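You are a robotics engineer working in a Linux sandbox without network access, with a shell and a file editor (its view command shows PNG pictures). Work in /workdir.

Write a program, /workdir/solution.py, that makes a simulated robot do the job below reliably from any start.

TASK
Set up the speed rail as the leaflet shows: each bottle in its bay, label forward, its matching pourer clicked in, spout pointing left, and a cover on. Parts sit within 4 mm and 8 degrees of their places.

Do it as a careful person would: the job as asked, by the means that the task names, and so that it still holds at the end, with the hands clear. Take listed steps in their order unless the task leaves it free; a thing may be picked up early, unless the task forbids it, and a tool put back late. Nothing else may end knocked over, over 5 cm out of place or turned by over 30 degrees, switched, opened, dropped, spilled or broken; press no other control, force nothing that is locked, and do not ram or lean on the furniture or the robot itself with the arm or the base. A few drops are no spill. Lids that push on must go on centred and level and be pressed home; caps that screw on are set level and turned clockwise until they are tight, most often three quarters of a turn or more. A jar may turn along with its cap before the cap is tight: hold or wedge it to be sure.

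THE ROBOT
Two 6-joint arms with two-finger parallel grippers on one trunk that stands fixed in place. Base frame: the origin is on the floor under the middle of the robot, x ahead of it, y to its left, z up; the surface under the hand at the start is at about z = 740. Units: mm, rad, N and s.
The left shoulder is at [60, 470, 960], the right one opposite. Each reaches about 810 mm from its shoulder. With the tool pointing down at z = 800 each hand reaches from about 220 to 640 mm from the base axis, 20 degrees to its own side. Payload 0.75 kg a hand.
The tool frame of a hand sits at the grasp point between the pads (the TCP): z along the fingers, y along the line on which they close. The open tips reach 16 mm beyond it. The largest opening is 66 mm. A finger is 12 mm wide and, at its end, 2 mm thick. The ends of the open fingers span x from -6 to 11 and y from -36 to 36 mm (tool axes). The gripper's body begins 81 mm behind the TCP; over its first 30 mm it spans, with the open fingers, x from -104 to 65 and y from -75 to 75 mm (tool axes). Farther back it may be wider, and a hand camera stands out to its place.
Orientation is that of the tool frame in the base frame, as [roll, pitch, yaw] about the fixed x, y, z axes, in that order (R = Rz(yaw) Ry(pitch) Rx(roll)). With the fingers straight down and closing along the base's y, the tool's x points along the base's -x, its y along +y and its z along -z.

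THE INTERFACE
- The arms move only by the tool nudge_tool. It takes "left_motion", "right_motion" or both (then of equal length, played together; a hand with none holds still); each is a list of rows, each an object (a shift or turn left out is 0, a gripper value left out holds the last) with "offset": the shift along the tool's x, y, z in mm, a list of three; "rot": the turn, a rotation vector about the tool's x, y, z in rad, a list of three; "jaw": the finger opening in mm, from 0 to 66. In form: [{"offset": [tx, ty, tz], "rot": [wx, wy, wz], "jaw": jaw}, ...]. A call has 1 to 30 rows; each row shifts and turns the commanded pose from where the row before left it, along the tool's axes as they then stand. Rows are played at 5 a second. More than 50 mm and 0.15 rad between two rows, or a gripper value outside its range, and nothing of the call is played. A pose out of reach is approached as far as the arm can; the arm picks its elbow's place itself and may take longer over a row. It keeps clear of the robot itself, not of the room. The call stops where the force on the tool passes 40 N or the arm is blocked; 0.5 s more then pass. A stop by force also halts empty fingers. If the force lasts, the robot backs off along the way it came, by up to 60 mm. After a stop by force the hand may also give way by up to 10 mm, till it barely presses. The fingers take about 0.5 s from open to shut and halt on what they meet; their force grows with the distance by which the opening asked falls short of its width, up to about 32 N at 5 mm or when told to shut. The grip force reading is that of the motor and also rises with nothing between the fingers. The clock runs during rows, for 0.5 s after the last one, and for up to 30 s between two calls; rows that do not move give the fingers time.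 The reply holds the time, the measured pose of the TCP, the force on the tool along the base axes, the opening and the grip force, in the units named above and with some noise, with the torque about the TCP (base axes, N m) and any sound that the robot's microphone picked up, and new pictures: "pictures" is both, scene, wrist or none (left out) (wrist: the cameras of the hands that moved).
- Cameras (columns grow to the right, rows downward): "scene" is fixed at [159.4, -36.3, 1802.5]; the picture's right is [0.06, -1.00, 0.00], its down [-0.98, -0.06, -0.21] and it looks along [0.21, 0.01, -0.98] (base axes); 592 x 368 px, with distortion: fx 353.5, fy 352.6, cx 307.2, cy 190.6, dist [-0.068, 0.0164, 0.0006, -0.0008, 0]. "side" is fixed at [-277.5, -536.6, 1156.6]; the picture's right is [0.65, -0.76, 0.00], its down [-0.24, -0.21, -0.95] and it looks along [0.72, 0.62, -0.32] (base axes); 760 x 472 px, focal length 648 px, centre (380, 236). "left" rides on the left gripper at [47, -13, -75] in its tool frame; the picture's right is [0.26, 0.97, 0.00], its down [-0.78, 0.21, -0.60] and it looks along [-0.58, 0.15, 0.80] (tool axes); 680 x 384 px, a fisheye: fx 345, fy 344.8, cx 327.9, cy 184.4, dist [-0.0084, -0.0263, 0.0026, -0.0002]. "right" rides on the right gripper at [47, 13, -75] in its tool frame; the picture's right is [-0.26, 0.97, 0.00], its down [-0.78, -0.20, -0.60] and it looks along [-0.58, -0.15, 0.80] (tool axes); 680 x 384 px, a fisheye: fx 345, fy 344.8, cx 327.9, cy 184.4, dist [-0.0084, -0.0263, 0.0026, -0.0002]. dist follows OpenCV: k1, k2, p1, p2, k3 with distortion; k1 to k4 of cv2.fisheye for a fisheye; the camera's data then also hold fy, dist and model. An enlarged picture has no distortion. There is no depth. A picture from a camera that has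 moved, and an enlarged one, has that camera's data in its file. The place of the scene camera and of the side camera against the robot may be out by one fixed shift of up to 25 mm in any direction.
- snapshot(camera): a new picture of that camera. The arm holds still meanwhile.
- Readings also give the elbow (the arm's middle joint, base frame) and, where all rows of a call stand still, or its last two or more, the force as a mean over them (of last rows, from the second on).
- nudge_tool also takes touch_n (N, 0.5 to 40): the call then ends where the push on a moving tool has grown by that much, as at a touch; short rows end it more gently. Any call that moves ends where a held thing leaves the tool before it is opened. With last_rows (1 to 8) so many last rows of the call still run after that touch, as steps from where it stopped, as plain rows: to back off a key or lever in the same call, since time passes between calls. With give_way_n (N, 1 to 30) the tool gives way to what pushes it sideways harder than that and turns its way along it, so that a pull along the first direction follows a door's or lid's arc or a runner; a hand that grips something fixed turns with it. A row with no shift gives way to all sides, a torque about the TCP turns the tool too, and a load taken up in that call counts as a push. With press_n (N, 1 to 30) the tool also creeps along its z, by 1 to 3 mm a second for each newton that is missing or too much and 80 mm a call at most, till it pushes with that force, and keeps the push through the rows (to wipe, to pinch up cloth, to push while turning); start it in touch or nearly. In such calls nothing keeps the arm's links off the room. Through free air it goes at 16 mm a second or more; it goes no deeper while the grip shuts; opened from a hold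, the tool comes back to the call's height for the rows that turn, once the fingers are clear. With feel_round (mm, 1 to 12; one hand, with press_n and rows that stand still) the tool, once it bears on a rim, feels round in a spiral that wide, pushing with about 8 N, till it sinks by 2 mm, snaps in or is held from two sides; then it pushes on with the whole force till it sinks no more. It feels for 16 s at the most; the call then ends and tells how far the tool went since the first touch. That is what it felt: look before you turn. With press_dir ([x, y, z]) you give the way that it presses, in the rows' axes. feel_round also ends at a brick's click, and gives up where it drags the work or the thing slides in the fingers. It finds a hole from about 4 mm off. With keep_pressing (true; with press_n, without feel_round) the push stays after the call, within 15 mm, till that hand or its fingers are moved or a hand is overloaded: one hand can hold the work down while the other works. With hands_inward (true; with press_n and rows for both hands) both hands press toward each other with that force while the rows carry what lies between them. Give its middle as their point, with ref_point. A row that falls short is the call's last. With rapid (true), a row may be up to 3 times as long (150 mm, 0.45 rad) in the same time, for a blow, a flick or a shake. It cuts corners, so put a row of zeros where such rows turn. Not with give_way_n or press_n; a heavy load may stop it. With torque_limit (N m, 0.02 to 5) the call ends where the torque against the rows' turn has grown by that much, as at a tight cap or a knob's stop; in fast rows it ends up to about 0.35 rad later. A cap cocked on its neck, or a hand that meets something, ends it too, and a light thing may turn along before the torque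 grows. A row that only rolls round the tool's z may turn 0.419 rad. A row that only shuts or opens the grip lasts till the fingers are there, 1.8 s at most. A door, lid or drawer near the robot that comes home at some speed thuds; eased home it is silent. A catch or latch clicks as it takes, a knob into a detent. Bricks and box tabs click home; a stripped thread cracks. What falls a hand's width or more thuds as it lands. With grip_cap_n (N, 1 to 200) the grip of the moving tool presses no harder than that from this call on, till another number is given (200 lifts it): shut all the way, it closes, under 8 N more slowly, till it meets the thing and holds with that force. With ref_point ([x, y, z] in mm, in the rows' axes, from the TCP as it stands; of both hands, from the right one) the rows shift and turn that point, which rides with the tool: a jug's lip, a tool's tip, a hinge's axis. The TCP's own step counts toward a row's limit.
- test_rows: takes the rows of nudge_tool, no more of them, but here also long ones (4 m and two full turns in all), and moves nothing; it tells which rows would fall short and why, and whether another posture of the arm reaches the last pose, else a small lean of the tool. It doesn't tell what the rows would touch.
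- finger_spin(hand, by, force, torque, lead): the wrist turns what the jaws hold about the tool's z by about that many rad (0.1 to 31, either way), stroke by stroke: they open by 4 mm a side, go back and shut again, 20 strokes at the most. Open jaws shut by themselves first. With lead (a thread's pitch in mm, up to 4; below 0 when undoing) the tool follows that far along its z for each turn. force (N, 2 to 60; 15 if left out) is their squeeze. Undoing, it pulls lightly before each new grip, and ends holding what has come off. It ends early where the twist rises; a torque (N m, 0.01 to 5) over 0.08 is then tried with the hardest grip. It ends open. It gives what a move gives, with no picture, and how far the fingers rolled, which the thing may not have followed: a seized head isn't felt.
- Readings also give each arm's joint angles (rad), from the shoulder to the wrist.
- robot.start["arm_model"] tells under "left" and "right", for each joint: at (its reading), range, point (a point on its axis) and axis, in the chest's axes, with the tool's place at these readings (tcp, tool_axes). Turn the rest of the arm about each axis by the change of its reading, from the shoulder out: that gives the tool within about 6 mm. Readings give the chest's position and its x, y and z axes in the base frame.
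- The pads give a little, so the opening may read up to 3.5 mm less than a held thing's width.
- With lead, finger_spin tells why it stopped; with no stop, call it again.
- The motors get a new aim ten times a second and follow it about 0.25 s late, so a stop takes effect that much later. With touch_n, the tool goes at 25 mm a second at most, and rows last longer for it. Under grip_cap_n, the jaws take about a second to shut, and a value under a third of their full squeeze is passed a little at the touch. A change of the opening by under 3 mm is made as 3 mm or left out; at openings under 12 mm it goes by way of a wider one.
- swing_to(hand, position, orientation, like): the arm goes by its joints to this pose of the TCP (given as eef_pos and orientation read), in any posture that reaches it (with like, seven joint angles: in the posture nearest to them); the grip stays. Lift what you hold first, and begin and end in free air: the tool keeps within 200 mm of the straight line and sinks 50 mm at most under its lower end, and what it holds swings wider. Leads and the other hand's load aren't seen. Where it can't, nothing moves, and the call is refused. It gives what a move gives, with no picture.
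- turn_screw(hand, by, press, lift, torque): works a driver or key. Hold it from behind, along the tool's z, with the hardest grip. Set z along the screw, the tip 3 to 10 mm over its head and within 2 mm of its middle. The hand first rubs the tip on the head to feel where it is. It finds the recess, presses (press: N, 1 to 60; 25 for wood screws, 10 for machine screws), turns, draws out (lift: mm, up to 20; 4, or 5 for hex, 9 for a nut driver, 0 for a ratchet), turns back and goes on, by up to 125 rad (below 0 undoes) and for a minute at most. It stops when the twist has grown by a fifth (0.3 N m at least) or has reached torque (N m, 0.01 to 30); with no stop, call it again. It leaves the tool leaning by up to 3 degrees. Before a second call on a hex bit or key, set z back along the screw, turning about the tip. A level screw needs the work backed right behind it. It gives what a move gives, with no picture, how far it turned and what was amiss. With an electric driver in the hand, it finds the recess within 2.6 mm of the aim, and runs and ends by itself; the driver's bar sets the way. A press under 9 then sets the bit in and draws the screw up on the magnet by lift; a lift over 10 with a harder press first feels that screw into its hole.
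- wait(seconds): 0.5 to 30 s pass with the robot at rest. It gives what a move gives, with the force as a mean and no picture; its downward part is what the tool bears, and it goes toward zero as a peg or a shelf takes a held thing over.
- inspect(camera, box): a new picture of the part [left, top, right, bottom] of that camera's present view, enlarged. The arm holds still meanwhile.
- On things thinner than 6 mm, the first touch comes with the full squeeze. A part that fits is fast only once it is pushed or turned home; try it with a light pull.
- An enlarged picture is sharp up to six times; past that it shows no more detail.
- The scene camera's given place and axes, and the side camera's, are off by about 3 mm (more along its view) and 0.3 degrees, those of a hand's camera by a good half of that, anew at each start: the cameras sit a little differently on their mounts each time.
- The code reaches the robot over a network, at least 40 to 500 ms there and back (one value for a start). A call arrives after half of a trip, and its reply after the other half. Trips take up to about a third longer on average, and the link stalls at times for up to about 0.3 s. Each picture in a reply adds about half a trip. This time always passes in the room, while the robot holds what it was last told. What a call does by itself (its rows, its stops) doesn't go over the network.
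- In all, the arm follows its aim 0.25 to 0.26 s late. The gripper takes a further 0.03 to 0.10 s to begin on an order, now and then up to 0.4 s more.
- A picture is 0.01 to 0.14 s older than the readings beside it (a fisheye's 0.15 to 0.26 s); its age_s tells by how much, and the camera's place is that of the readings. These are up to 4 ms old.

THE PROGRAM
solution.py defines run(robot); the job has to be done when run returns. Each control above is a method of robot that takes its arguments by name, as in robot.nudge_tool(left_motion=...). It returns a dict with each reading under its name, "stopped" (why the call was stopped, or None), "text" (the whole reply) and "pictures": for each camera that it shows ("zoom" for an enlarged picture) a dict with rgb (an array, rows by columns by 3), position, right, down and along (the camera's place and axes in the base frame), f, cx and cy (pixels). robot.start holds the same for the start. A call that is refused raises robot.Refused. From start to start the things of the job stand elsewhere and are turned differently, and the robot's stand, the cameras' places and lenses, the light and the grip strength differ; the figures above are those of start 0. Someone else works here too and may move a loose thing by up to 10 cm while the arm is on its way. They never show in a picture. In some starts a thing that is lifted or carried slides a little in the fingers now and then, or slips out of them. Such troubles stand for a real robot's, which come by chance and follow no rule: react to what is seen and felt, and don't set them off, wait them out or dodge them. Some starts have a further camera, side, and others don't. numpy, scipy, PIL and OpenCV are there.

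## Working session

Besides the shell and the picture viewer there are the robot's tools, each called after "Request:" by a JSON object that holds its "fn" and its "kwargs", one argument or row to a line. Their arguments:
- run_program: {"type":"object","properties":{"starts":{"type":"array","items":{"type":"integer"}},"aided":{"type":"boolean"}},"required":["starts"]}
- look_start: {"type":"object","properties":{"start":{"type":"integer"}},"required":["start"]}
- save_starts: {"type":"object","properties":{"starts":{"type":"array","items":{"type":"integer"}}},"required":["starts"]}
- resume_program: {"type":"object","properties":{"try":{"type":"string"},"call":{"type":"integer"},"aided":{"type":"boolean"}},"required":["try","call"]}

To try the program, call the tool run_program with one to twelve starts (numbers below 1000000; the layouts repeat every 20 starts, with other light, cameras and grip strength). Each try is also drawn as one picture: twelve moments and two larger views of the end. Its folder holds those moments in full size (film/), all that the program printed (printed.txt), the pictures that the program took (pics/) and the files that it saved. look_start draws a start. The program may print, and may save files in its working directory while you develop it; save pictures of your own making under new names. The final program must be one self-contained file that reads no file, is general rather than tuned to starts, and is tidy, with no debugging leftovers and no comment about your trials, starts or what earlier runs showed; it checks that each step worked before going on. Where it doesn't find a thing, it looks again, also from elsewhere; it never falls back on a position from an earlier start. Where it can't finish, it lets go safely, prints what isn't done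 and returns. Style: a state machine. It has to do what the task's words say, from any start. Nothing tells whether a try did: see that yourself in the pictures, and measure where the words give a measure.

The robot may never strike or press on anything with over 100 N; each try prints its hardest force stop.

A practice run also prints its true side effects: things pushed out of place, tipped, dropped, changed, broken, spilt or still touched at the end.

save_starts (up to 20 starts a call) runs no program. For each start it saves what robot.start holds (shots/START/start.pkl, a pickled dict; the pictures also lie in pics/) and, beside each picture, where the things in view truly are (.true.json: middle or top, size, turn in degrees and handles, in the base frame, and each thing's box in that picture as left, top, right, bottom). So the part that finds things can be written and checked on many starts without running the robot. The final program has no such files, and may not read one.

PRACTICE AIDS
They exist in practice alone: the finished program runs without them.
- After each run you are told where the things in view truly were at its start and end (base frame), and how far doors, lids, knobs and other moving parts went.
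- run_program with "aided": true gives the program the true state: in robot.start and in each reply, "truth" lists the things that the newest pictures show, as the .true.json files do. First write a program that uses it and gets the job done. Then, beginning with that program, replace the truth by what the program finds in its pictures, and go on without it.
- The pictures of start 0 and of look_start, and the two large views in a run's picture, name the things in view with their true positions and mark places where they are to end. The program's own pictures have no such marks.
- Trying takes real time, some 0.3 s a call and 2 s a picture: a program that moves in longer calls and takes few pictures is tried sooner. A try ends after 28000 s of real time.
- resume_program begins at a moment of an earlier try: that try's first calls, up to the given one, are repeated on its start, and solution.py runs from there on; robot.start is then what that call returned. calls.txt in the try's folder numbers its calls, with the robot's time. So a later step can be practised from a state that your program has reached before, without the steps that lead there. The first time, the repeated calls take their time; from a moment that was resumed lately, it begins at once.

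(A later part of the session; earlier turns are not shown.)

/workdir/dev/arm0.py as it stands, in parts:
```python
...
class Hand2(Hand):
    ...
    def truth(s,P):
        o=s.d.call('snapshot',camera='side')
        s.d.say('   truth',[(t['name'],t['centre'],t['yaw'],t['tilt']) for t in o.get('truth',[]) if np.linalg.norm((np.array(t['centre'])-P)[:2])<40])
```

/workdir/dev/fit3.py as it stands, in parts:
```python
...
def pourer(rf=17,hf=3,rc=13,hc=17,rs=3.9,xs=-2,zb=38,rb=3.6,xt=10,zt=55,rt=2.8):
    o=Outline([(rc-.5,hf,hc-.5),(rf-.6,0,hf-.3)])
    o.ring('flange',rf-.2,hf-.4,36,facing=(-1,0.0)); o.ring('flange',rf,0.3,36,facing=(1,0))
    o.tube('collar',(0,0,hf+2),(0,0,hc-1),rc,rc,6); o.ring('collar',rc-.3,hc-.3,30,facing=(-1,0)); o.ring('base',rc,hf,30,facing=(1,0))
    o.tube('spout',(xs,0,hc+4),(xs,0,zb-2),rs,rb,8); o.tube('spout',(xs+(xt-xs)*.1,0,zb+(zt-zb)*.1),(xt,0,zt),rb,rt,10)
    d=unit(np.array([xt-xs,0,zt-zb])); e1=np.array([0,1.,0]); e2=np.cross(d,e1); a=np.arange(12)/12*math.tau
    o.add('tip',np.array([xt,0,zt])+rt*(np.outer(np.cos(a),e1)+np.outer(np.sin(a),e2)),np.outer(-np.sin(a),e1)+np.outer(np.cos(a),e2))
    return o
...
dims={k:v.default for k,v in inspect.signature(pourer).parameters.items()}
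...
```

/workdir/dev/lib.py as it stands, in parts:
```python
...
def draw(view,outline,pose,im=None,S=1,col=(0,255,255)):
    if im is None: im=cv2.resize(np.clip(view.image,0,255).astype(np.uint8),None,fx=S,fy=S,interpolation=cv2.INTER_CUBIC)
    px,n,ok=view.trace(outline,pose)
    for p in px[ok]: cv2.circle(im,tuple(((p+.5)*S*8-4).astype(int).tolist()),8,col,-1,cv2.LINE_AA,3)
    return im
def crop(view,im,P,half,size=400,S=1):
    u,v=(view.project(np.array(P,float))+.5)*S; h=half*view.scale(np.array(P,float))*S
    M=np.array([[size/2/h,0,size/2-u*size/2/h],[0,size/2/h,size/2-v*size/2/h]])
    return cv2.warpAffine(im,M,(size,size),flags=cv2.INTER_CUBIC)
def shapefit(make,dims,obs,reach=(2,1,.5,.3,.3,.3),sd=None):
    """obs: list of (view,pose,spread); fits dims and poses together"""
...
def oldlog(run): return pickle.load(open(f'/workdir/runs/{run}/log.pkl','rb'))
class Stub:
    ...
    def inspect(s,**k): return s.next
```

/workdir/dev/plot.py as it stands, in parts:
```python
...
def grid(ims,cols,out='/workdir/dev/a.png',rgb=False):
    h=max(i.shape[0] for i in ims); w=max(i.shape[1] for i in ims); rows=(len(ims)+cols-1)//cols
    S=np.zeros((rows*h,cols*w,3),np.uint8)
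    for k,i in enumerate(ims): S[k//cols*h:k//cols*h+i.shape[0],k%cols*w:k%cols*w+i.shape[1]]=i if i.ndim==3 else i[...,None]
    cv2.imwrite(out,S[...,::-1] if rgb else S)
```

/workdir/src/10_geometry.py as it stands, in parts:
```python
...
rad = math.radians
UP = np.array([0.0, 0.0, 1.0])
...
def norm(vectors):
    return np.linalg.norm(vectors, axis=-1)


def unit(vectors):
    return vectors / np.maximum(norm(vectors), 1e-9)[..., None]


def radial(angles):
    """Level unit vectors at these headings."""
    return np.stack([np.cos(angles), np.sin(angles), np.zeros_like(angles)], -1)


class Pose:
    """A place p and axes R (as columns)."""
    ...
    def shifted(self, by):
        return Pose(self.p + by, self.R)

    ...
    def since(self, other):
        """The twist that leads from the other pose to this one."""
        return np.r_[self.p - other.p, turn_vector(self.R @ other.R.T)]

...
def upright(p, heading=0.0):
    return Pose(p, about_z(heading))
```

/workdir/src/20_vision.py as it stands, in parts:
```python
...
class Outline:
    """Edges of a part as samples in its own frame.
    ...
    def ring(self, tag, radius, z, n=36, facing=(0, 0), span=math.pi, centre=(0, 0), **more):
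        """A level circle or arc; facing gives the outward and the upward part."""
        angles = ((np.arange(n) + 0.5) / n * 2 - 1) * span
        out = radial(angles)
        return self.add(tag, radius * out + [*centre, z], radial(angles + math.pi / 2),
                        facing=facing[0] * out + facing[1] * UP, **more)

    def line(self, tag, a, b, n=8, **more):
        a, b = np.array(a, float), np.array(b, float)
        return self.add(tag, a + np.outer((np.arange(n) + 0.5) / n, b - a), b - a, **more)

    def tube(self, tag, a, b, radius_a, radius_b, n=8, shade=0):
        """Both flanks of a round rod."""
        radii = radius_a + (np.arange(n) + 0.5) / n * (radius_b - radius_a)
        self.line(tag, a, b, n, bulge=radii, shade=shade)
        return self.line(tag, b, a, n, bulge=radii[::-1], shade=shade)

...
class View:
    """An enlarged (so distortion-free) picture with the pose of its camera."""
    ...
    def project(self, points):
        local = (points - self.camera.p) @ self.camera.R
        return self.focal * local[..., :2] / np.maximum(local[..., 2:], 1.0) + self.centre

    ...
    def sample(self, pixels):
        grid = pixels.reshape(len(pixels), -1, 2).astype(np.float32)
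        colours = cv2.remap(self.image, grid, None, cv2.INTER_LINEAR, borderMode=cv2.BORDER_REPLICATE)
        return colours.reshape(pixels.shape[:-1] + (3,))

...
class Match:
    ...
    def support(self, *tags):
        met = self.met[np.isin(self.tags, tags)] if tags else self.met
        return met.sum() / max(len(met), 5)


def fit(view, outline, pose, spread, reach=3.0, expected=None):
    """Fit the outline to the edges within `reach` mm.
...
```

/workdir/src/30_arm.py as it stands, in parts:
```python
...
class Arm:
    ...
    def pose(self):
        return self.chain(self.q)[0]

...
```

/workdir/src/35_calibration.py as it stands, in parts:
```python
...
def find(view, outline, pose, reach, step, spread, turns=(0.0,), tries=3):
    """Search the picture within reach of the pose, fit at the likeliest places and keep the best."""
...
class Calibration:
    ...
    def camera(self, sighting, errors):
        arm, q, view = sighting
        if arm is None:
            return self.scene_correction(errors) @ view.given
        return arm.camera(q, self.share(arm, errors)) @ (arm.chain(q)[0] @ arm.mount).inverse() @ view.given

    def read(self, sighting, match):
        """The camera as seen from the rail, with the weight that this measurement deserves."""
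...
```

View /workdir/dev/a.png

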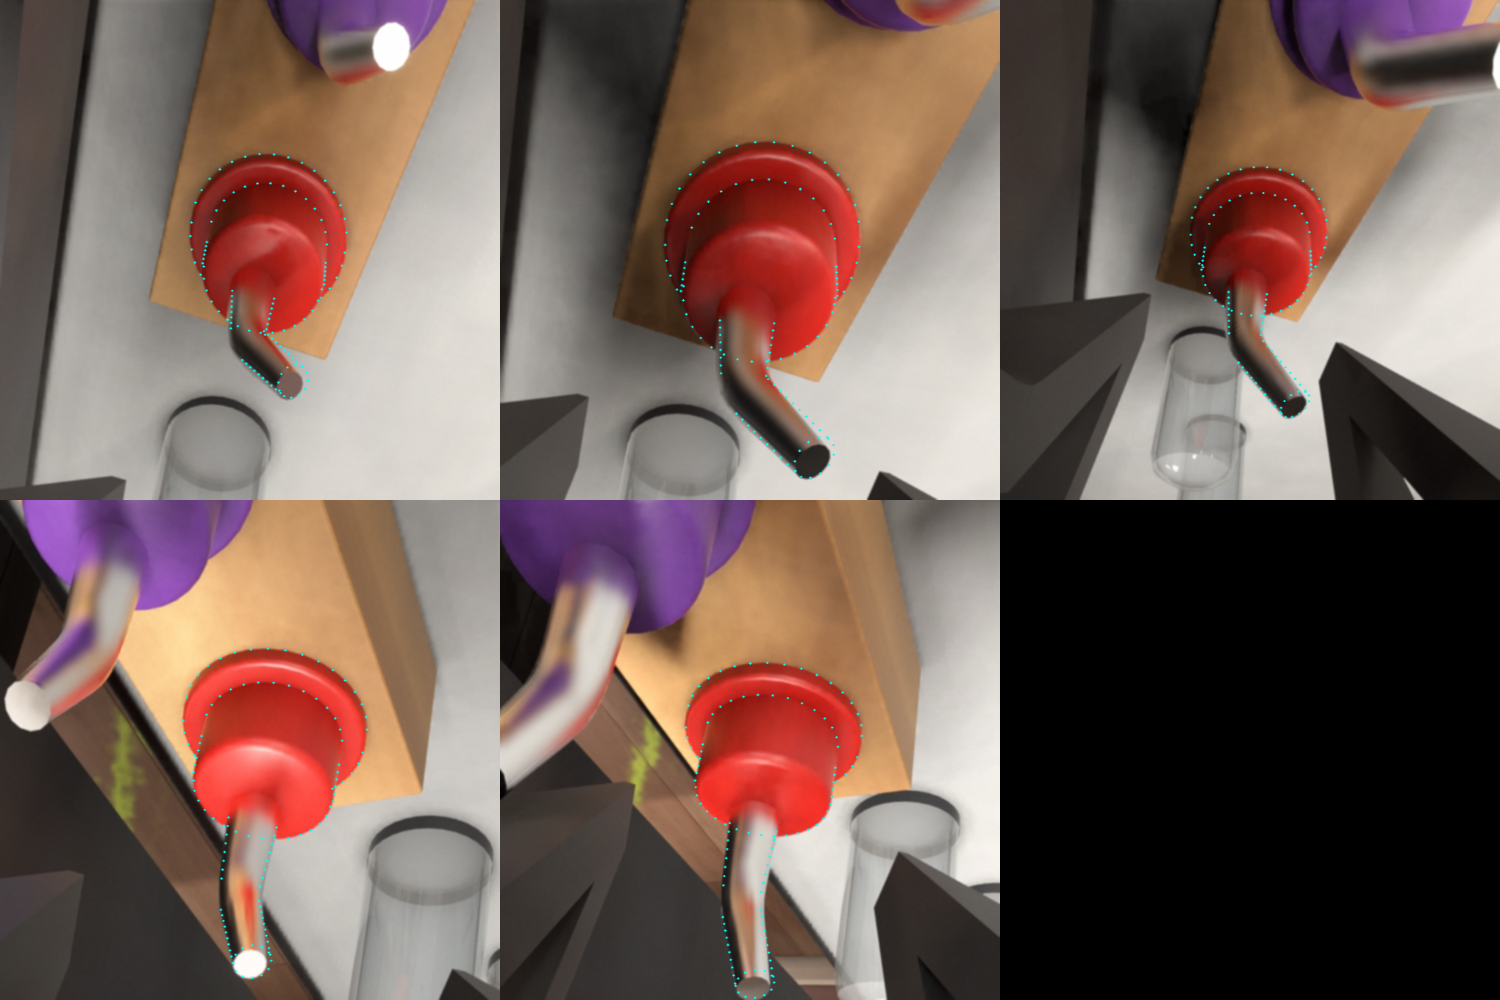

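```bash
cd /workdir; cat >> dev/fit3.py <<'E'
from scipy.optimize import least_squares
tips=np.array([(289,384),(312,461),(293,406),(250,463),(252,487)])
poses=[upright(p.p,rad(40)) for p in poses]
r=least_squares(lambda x:np.concatenate([o[0].project(p(x))-t*o[0].size[0]/500 for o,p,t in zip(obs,poses,tips)]),[9,0,55]); print(r.x,r.fun)
dims.update(d); dims.update(xt=r.x[0],zt=r.x[2],rt=2.5,rs=4,xs=-3)
obs=[(o[0],p,o[2]) for o,p in zip(obs,poses)]
d,poses,mets=shapefit(pourer,dims,obs,sd=dict(rf=.05),reach=(.6,.5,.4,.3,.3,.2,.2,.2)); print(d); print(mets); print([p.since(upright([221,21,772],rad(40))) for p in poses])
grid([cv2.resize(draw(o[0],pourer(**d),p),(500,500)) for o,p in zip(obs,poses)],3,rgb=True)
E
python dev/fit3.py | tail -4
```

```text
[ 8.63  0.38 55.62] [-0.05  0.81 -0.2  -1.97  0.26 -0.42 -0.44  1.45  1.15  0.43]
{'rf': 17.04, 'hf': 3.3, 'rc': 12.84, 'hc': 16.22, 'rs': 4.29, 'xs': -2.56, 'zb': 35.55, 'rb': 3.66, 'xt': 8.63, 'zt': 55.53, 'rt': 2.6}
[{'flange': 0.82, 'collar': 0.66, 'base': 0.38, 'spout': 0.5, 'tip': 0.82}, {'flange': 0.79, 'collar': 0.59, 'base': 0.71, 'spout': 0.54, 'tip': 0.86}, {'flange': 0.67, 'collar': 0.47, 'base': 0.58, 'spout': 0.51, 'tip': 0.8}, {'flange': 0.88, 'collar': 0.78, 'base': 0.88, 'spout': 0.65, 'tip': 0.9}, {'flange': 0.89, 'collar': 0.71, 'base': 0.62, 'spout': 0.63, 'tip': 0.69}]
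[array([ 4.08,  0.16, -0.62, -0.  , -0.  ,  0.01]), array([ 3.89,  0.13,  0.11, -0.  , -0.  ,  0.01]), array([ 4.22, -0.09, -0.33,  0.  ,  0.  , -0.01]), array([ 3.1 , -0.57, -0.07, -0.01, -0.  , -0.01]), array([ 3.39, -0.31,  0.23, -0.  , -0.  , -0.01])]
```

```bash
cd /workdir; cat > dev/fit4.py <<'E'
exec(open('/workdir/dev/lib.py').read())
import inspect
def bottle(rl=28.2,z0=50,z1=102,s0=52.5,s1=98.5,span=67.5,rq=23.5,zq=108,rlip=14.3,zl=150,zt=160,ri=9.5,rn=12.7,rb=28,zq0=5):
    o=Outline()
    for z in (z0,z1): o.ring('label',rl,z,20,facing=(1,0),span=rad(span))
    for z in (s0,s1): o.ring('stripe',rl,z,20,facing=(1,0),span=rad(span-3))
    for k in (-1,1):
        u=radial(np.array(k*rad(span))); o.line('seam',rl*u+[0,0,z0],rl*u+[0,0,z1],10,facing=u)
    o.ring('liquid',rq,zq,36,facing=(-1,0))
    o.ring('lip',rlip,zt,30); o.ring('mouth',ri,zt,24); o.ring('under',rlip,zl,24,facing=(1,0))
    o.tube('neck',(0,0,134),(0,0,zl),rn,rn,6); o.tube('body',(0,0,5),(0,0,105),rb,rb,14); o.ring('foot',rb-.5,1,30,facing=(1,0))
    o.tube('column',(0,0,8),(0,0,105),rq,rq,14); o.ring('dregs',rq,zq0,30,facing=(1,0))
    return o
obs=[]
def oldview(o):
    v=View(o['pictures']['zoom']); t=o['true']; v.camera=Pose(t['position'],np.array([t['right'],t['down'],t['along']]).T); return v
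st,log=oldlog('007_start0')
for i in (3,7,12,34,36,37):
    o=log[i][-1]; v=oldview(o); t=[t for t in o['truth'] if t['name'].startswith('rum')][0]
    p=upright(np.array(t['centre'])-[0,0,80],rad(t['yaw']-90))
    m=find(v,bottle(),p,8,1.5,[5,5,1,.005,.005,.02])
    obs.append((v,m.pose,[3,3,1,.005,.005,.02])); print(m.pose.since(p),m.support())
dims={k:v.default for k,v in inspect.signature(bottle).parameters.items()}
d,poses,mets=shapefit(bottle,dims,obs,sd=dict(rb=.05,zt=.2),reach=(1.5,1,.7,.5,.4,.4,.3)); print(d); [print(m) for m in mets]
grid([cv2.resize(draw(o[0],bottle(**d),p),(600,600)) for o,p in zip(obs,poses)],3,rgb=True)
E
python dev/fit4.py
```

```text
[-1.07  4.06  2.83  0.01 -0.01  0.01] 0.394588499403415
[-1.24  2.68  1.72 -0.   -0.    0.  ] 0.36339891493104015
[-1.6   5.43  0.21  0.    0.    0.01] 0.3166477389236966
[ 3.83  2.05  1.25 -0.01 -0.01  0.01] 0.3373586878797416
[ 3.25  2.8   1.89 -0.01 -0.01 -0.01] 0.34207207962784997
[11.13 -4.09 -4.34 -0.   -0.    0.  ] 0.40819745779828315
{'rl': 28.42, 'z0': 49.81, 'z1': 101.88, 's0': 52.37, 's1': 99.0, 'span': 67.01, 'rq': 23.73, 'zq': 108.96, 'rlip': 14.0, 'zl': 150.06, 'zt': 159.89, 'ri': 9.56, 'rn': 12.51, 'rb': 28.11, 'zq0': 4.08}
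{'label': 0.8, 'stripe': 0.83, 'seam': 0.02, 'liquid': 0.54, 'lip': 0.18, 'mouth': 0.49, 'under': 0.07, 'neck': 0.44, 'body': 0.73, 'foot': 0.0, 'column': 0.12, 'dregs': 0.07}
{'label': 0.46, 'stripe': 0.72, 'seam': 0.02, 'liquid': 0.11, 'lip': 0.29, 'mouth': 0.14, 'under': 0.0, 'neck': 0.79, 'body': 0.74, 'foot': 0.43, 'column': 0.18, 'dregs': 0.35}
{'label': 0.54, 'stripe': 0.57, 'seam': 0.05, 'liquid': 0.06, 'lip': 0.29, 'mouth': 0.17, 'under': 0.13, 'neck': 0.26, 'body': 0.53, 'foot': 0.04, 'column': 0.18, 'dregs': 0.02}
{'label': 0.79, 'stripe': 0.77, 'seam': 0.02, 'liquid': 0.06, 'lip': 0.38, 'mouth': 0.13, 'under': 0.01, 'neck': 0.8, 'body': 0.3, 'foot': 0.04, 'column': 0.18, 'dregs': 0.28}
{'label': 0.79, 'stripe': 0.78, 'seam': 0.02, 'liquid': 0.1, 'lip': 0.32, 'mouth': 0.17, 'under': 0.1, 'neck': 0.53, 'body': 0.47, 'foot': 0.03, 'column': 0.21, 'dregs': 0.11}
{'liquid': 0.43, 'lip': 0.6, 'mouth': 0.06, 'under': 0.68, 'neck': 0.48, 'body': 0.7, 'column': 0.24}
```

View /workdir/dev/a.png

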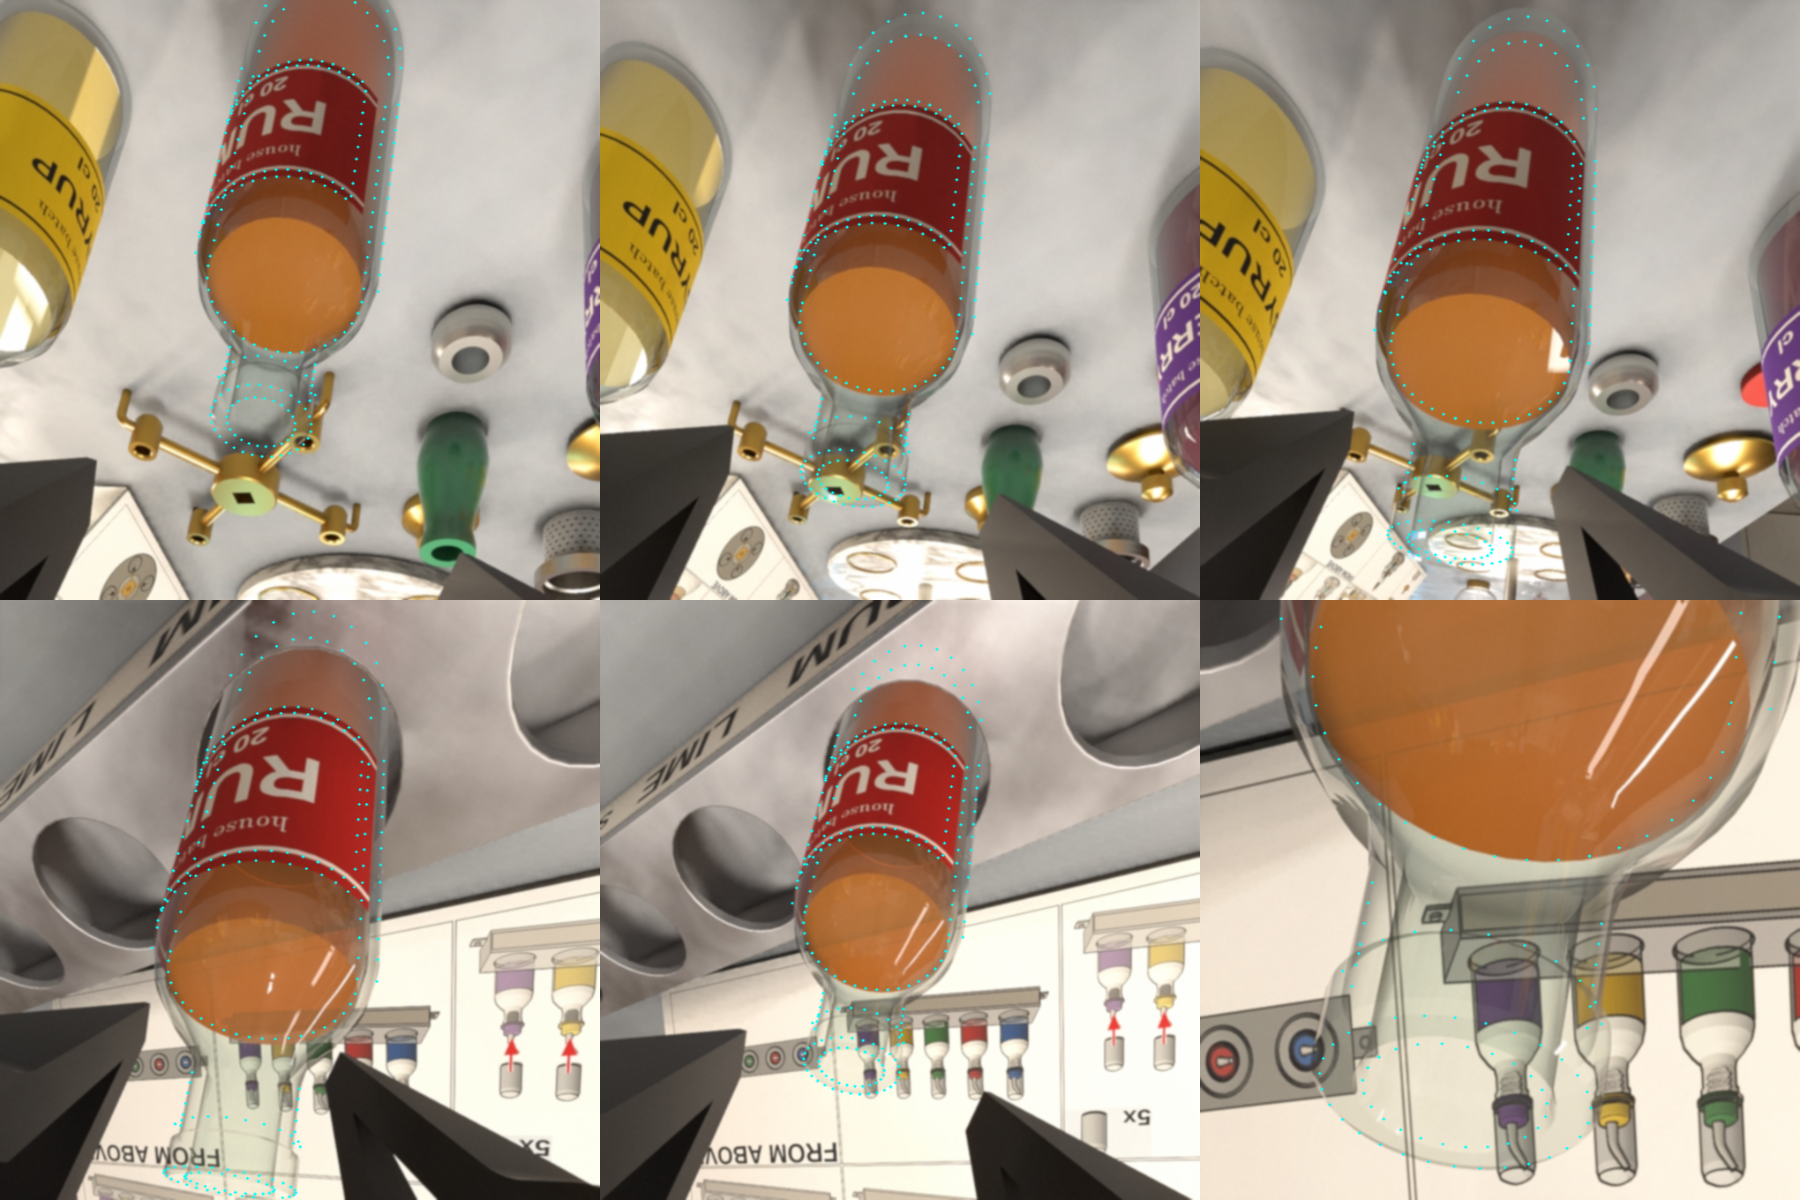

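```bash
cd /workdir; cat dev/e9.py | head -30; cat > dev/sc.py <<'E'
exec(open('/workdir/dev/lib.py').read())
def scene_data(k):
    st,log=oldlog(f'012_start{k}'); views=[]; truth={}
    for e in log:
        o=e[-1]
        if e[0]=='inspect':
            views.append(View(o['pictures']['zoom']))
        for t in o.get('truth',[]) if isinstance(o,dict) else []: truth[(t['name'],round(t['centre'][0]/5),round(t['centre'][1]/5))]=t
    return st,views,list(truth.values())
def bestview(views,P): return min(views,key=lambda v:norm(v.project(np.array(P,float))-v.size/2))
E
cat > dev/t.py <<'E'
exec(open('/workdir/dev/sc.py').read())
ims=[]
for k in range(0,10,2):
    st,views,T=scene_data(k); print(len(views),views[0].size,len(T))
    for n in ('gin','rum','lime','syrup','berry'):
        t=[t for t in T if t['name'].startswith(n)][0]; v=bestview(views,t['centre'])
        im=crop(v,np.clip(v.image,0,255).astype(np.uint8),t['centre'],70,300); cv2.putText(im,f"{t['yaw']-90} {t['centre'][:2]}",(2,12),0,.45,(255,0,0)); ims.append(im)
grid(ims,5,rgb=True)
E
python dev/t.py
```

```text
def run(robot):
    d=Dev(robot); H=Hand2(d,'left',CAL[0])
    o=d.call('snapshot',camera='left'); robot.start['pictures']=dict(o['pictures']); robot.start['pictures']['side']=d.call('snapshot',camera='side')['pictures']['side'];robot.start['pictures']['scene']=d.call('snapshot',camera='scene')['pictures']['scene']
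    try:
        H.anchor()
        G=np.array([3,0,10.]); lean=rad(35)
        b=np.array([222.5,23,784.]); R=tool_axes(rad(-125),lean); p=b-R@G
        H.go([300,100,1030],R,jaw=40)
        H.go(p-R[:,2]*90,R,tag='far'); H.look(b,80,'pourer')
        H.go(p-R[:,2]*40,R,tag='pre',settle=2); H.look(b,110,'pourer')
        H.go(p,R,tag='at',step=10,settle=3); H.look(b+Z*8,150,'pourer')
        H.jaw(0); H.look(b+Z*8,150,'pourer')
        H.lag*=0
        H.go(p+Z*20,R,step=3,tag='lift'); H.go(p+Z*45,R,step=5,tag='lift'); H.look(b+Z*45,150,'held')
        H.go(p+Z*190,R,step=30,tag='lift')
        m=np.array([463,126.5,904+12.]); R2=tool_axes(rad(-75),lean); p2=m-R2@G
        H.go(p2+Z*60,R2,step=25,tag='over')
        H.go(p2+Z*36,R2,step=8,tag='low',settle=4); H.look(m+Z*20,170,'held'); d.zoom('side',m+Z*10,63,'side')
    finally: d.save()
12 [592 373] 17
12 [592 373] 17
12 [592 373] 17
12 [592 373] 17
12 [592 373] 17
```

View /workdir/dev/a.png

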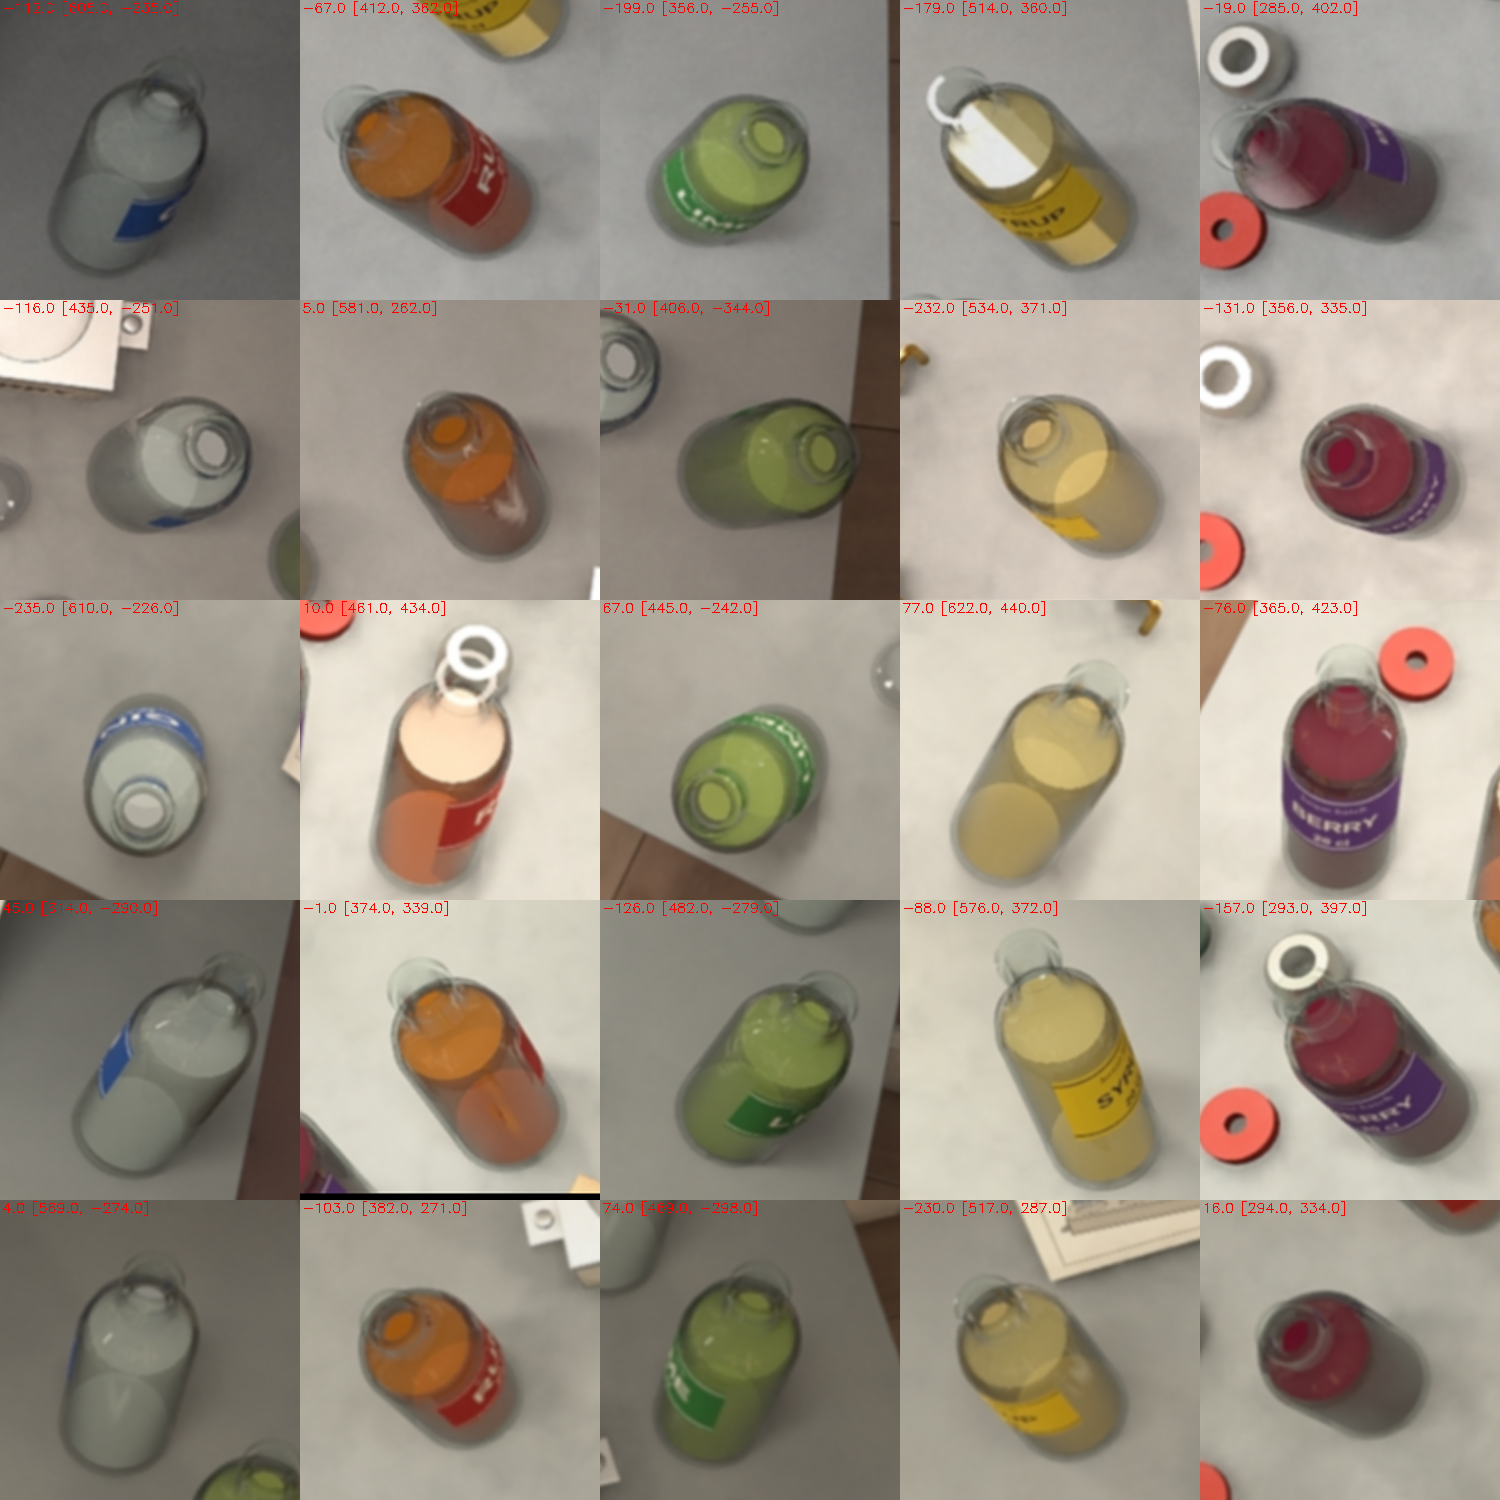

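```bash
cd /workdir; cat > dev/fit5.py <<'E'
exec(open('/workdir/dev/sc.py').read())
import inspect
def bottle(rq=23.7,zq=109,rlip=14.,zt=160,ri=9.5,rb=28,zs=111,rf=27,zf=1.5,rd=24,zd=4):
    o=Outline()
    o.ring('liquid',rq,zq,36); o.ring('shoulder',rb-.3,zs,30,facing=(-1,0))
    o.ring('lip',rlip,zt,24); o.ring('mouth',ri,zt,16)
    o.tube('body',(0,0,5),(0,0,105),rb,rb,10); o.ring('foot',rf,zf,30,facing=(1,0)); o.ring('dregs',rd,zd,30,facing=(1,0))
    return o
obs=[]; shifts={}
for k in range(10):
    st,views,T=scene_data(k); ms=[]
    for n in ('gin','rum','lime','syrup','berry'):
        t=[t for t in T if t['name'].startswith(n)][0]; v=bestview(views,t['centre']); p=upright(np.array(t['centre'])-[0,0,80],rad(t['yaw']-90))
        m=find(v,bottle(),p,40,3,[20,20,3,.003,.003,.001]); ms.append((v,p,m))
    # common camera shift from ray offsets
    A=[];b=[]
    for v,p,m in ms:
        d=unit(m.pose([0,0,80])-v.camera.p); Pm=np.eye(3)-np.outer(d,d); A.append(Pm); b.append(Pm@(p.p-m.pose.p))
    A=np.concatenate(A); b=np.concatenate(b); s=np.linalg.lstsq(A,b,rcond=None)[0]; shifts[k]=s
    print(k,s,np.abs(A@s-b).max().round(1),[round(m.support(),2) for _,_,m in ms])
    for v in views: v.camera=v.given.shifted(s)
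    for v,p,m in ms: obs.append((v,fit(v,bottle(),p,[3,3,1,.003,.003,.001]).pose,[3,3,1,.003,.003,.001]))
pickle.dump(shifts,open('/workdir/dev/shifts012.pkl','wb'))
dims={k:v.default for k,v in inspect.signature(bottle).parameters.items()}
d,poses,mets=shapefit(bottle,dims,obs,sd=dict(zt=.2),reach=(2,1.5,1,1,1)); print(d); print({k:np.mean([m.get(k,0) for m in mets]).round(2) for k in mets[0]})
ims=[]
A,Zs=np.meshgrid(np.radians(np.arange(-130,130,1.)),np.arange(115,35,-1.))
for (v,_,_),p in zip(obs,poses):
    P=p(28.3*radial(A)+Zs[...,None]*UP); im=v.sample(v.project(P)); f=((radial(A)@p.R.T)*unit(v.camera.p-P)).sum(-1)>0.02
    im=(im*f[...,None]).astype(np.uint8); im[:8,[130-70,130,130+70]]=255; im[:8,[130-80,130+80]]=(255,0,0); ims.append(im)
grid(ims,5,rgb=True)
E
python dev/fit5.py
```

```text
0 [ 9.36 -8.06 -4.66] 0.3 [np.float64(0.54), np.float64(0.61), np.float64(0.64), np.float64(0.57), np.float64(0.59)]
1 [8.25 8.43 0.19] 0.5 [np.float64(0.54), np.float64(0.59), np.float64(0.52), np.float64(0.62), np.float64(0.66)]
2 [ 6.96 13.26 -1.1 ] 1.9 [np.float64(0.62), np.float64(0.66), np.float64(0.64), np.float64(0.67), np.float64(0.72)]
3 [-13.02  16.08   1.22] 1.2 [np.float64(0.58), np.float64(0.59), np.float64(0.49), np.float64(0.59), np.float64(0.65)]
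4 [-2.94 12.04 -3.88] 1.8 [np.float64(0.62), np.float64(0.58), np.float64(0.69), np.float64(0.6), np.float64(0.53)]
5 [  1.34 -20.88  -0.42] 0.5 [np.float64(0.58), np.float64(0.62), np.float64(0.58), np.float64(0.59), np.float64(0.66)]
6 [ 3.17 11.79 -3.19] 1.1 [np.float64(0.59), np.float64(0.6), np.float64(0.6), np.float64(0.6), np.float64(0.53)]
7 [-2.47 -4.59 -2.18] 0.4 [np.float64(0.57), np.float64(0.62), np.float64(0.59), np.float64(0.55), np.float64(0.63)]
8 [ 1.86 -8.46  1.62] 0.8 [np.float64(0.59), np.float64(0.59), np.float64(0.51), np.float64(0.54), np.float64(0.57)]
9 [-14.56  -4.16  -2.81] 1.3 [np.float64(0.52), np.float64(0.66), np.float64(0.57), np.float64(0.56), np.float64(0.65)]
{'rq': 23.48, 'zq': 110.66, 'rlip': 13.95, 'zt': 159.92, 'ri': 9.48, 'rb': 27.81, 'zs': 109.52, 'rf': 27.73, 'zf': 2.91, 'rd': 25.5, 'zd': 8.78}
{'liquid': np.float64(0.68), 'shoulder': np.float64(0.71), 'lip': np.float64(0.48), 'mouth': np.float64(0.37), 'body': np.float64(0.8), 'foot': np.float64(0.86), 'dregs': np.float64(0.61)}
```

View /workdir/dev/a.png

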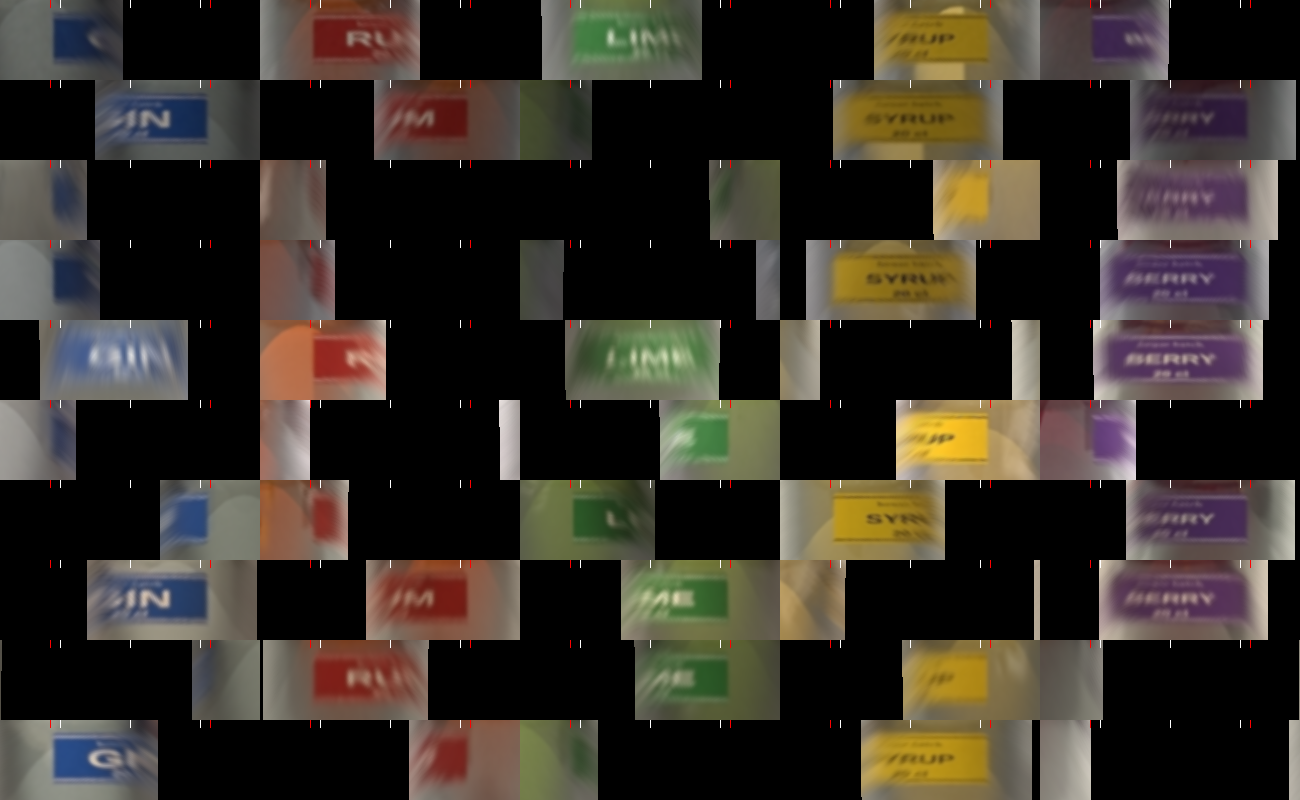

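```bash
cd /workdir; cat >> dev/sc.py <<'E'
SH=pickle.load(open('/workdir/dev/shifts012.pkl','rb'))
def scene_true(k):
    st,views,T=scene_data(k)
    for v in views: v.camera=v.given.shifted(SH[k])
    return st,views,T
E
cat > dev/t.py <<'E'
exec(open('/workdir/dev/sc.py').read())
ims=[]
for k in range(0,10,2):
    st,views,T=scene_true(k)
    for t in [t for t in T if 'cover' in t['name']][:5]+[t for t in T if t['name'].endswith('pourer')][:5]:
        v=bestview(views,t['centre'])
        im=crop(v,np.clip(v.image,0,255).astype(np.uint8),t['centre'],40,170); ims.append(im)
grid(ims,10,rgb=True)
E
python dev/t.py
```

```text
(no output)
```

View /workdir/dev/a.png

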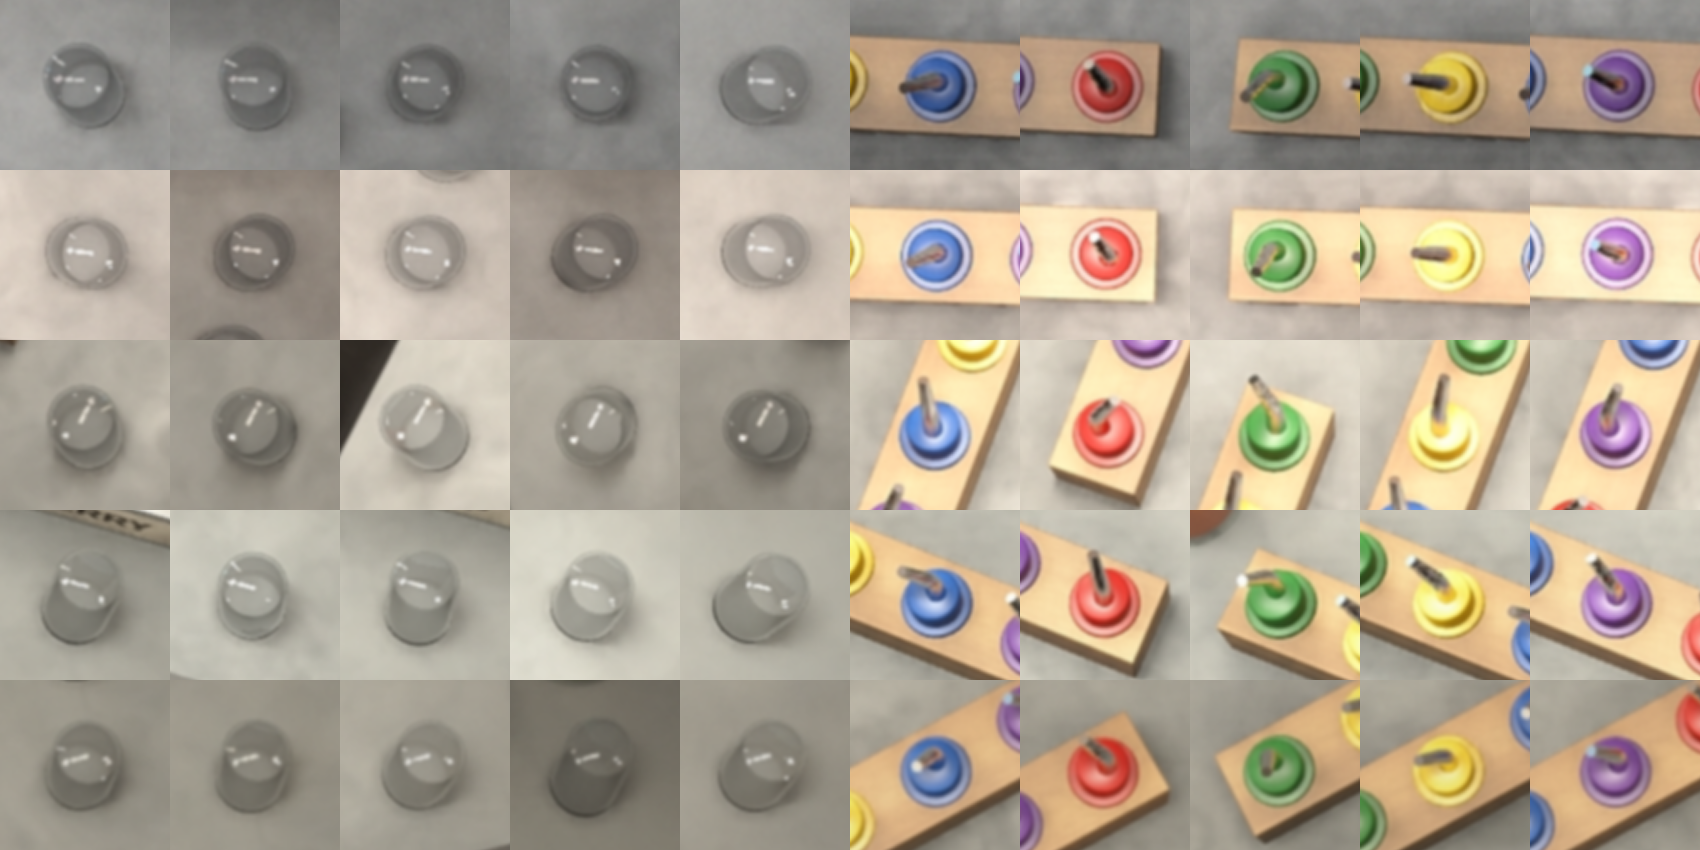

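```bash
cd /workdir; cat > dev/fit6.py <<'E'
exec(open('/workdir/dev/lib.py').read())
import inspect
def cover(r=16.5,h=3.5,rb=16.3,zs=56,rs=16,rt=12,zt=62,ri=15):
    o=Outline()
    o.ring('foot',r,0,30,facing=(1,0),shade=0); o.ring('band',r,h,30,facing=(1,0))
    o.ring('ffoot',ri,0,30,facing=(-1,0)); o.ring('fband',r,h,30,facing=(-1,0))
    o.tube('body',(0,0,6),(0,0,52),rb,rb,10); o.ring('top',rs,zs,24,facing=(-1,0)); o.ring('crown',rt,zt,20,facing=(-1,0))
    return o
def oldview(o):
    v=View(o['pictures']['zoom']); t=o['true']; v.camera=Pose(t['position'],np.array([t['right'],t['down'],t['along']]).T); return v
st,log=oldlog('008_start0'); obs=[]
for i in (54,60,62,69,75,82):
    o=log[i][-1]; v=oldview(o); tp=o['tool']; tp=tp[0] if isinstance(tp,tuple) else tp
    t=min([t for t in o['truth'] if 'cover' in t['name']],key=lambda t:norm(np.array(t['centre'])-v.camera.p))
    p=upright(np.array(t['centre'])-[0,0,31])
    m=find(v,cover(),p,8,1.,[5,5,2,.02,.02,.001]); print(t['tilt'],m.pose.since(p),m.support())
    obs.append((v,m.pose,[3,3,2,.02,.02,.001]))
dims={k:v.default for k,v in inspect.signature(cover).parameters.items()}
d,poses,mets=shapefit(cover,dims,obs,sd=dict(r=.05,zt=.1),reach=(1.5,1,.7,.5,.4,.4,.3)); print(d); [print(m) for m in mets]
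grid([cv2.resize(draw(o[0],cover(**d),p),(600,600)) for o,p in zip(obs,poses)],3,rgb=True)
E
python dev/fit6.py
```

```text
0 [ 5.17  1.7  -1.11 -0.01 -0.03  0.  ] 0.583760365611331
3 [ 7.44 -0.3   0.46  0.05  0.   -0.  ] 0.45489204654779
3 [ 4.43  0.56  0.37 -0.02 -0.02 -0.  ] 0.4218395850262765
1 [ 3.31  2.26 -0.43 -0.01  0.    0.  ] 0.5695973726544835
1 [ 5.13  1.79 -0.67 -0.02 -0.01  0.  ] 0.5278679075068856
0 [ 5.09  2.11 -0.92 -0.   -0.01 -0.  ] 0.5642881981939513
{'r': 16.49, 'h': 4.15, 'rb': 16.02, 'zs': 57.4, 'rs': 15.11, 'rt': 11.66, 'zt': 62.01, 'ri': 14.89}
{'foot': 0.82, 'band': 0.83, 'ffoot': 0.44, 'fband': 0.77, 'body': 0.66, 'top': 0.41, 'crown': 0.68}
{'foot': 0.8, 'band': 0.16, 'ffoot': 0.41, 'fband': 0.59, 'body': 0.37, 'top': 0.28, 'crown': 0.15}
{'foot': 0.62, 'band': 0.86, 'ffoot': 0.45, 'fband': 0.35, 'body': 0.24, 'top': 0.32, 'crown': 0.38}
{'foot': 0.86, 'band': 0.87, 'ffoot': 0.72, 'fband': 0.7, 'body': 0.67, 'top': 0.21, 'crown': 0.51}
{'foot': 0.83, 'band': 0.91, 'ffoot': 0.37, 'fband': 0.82, 'body': 0.61, 'top': 0.42, 'crown': 0.75}
{'foot': 0.95, 'band': 0.93, 'ffoot': 0.44, 'fband': 0.58, 'body': 0.63, 'top': 0.26, 'crown': 0.68}
```

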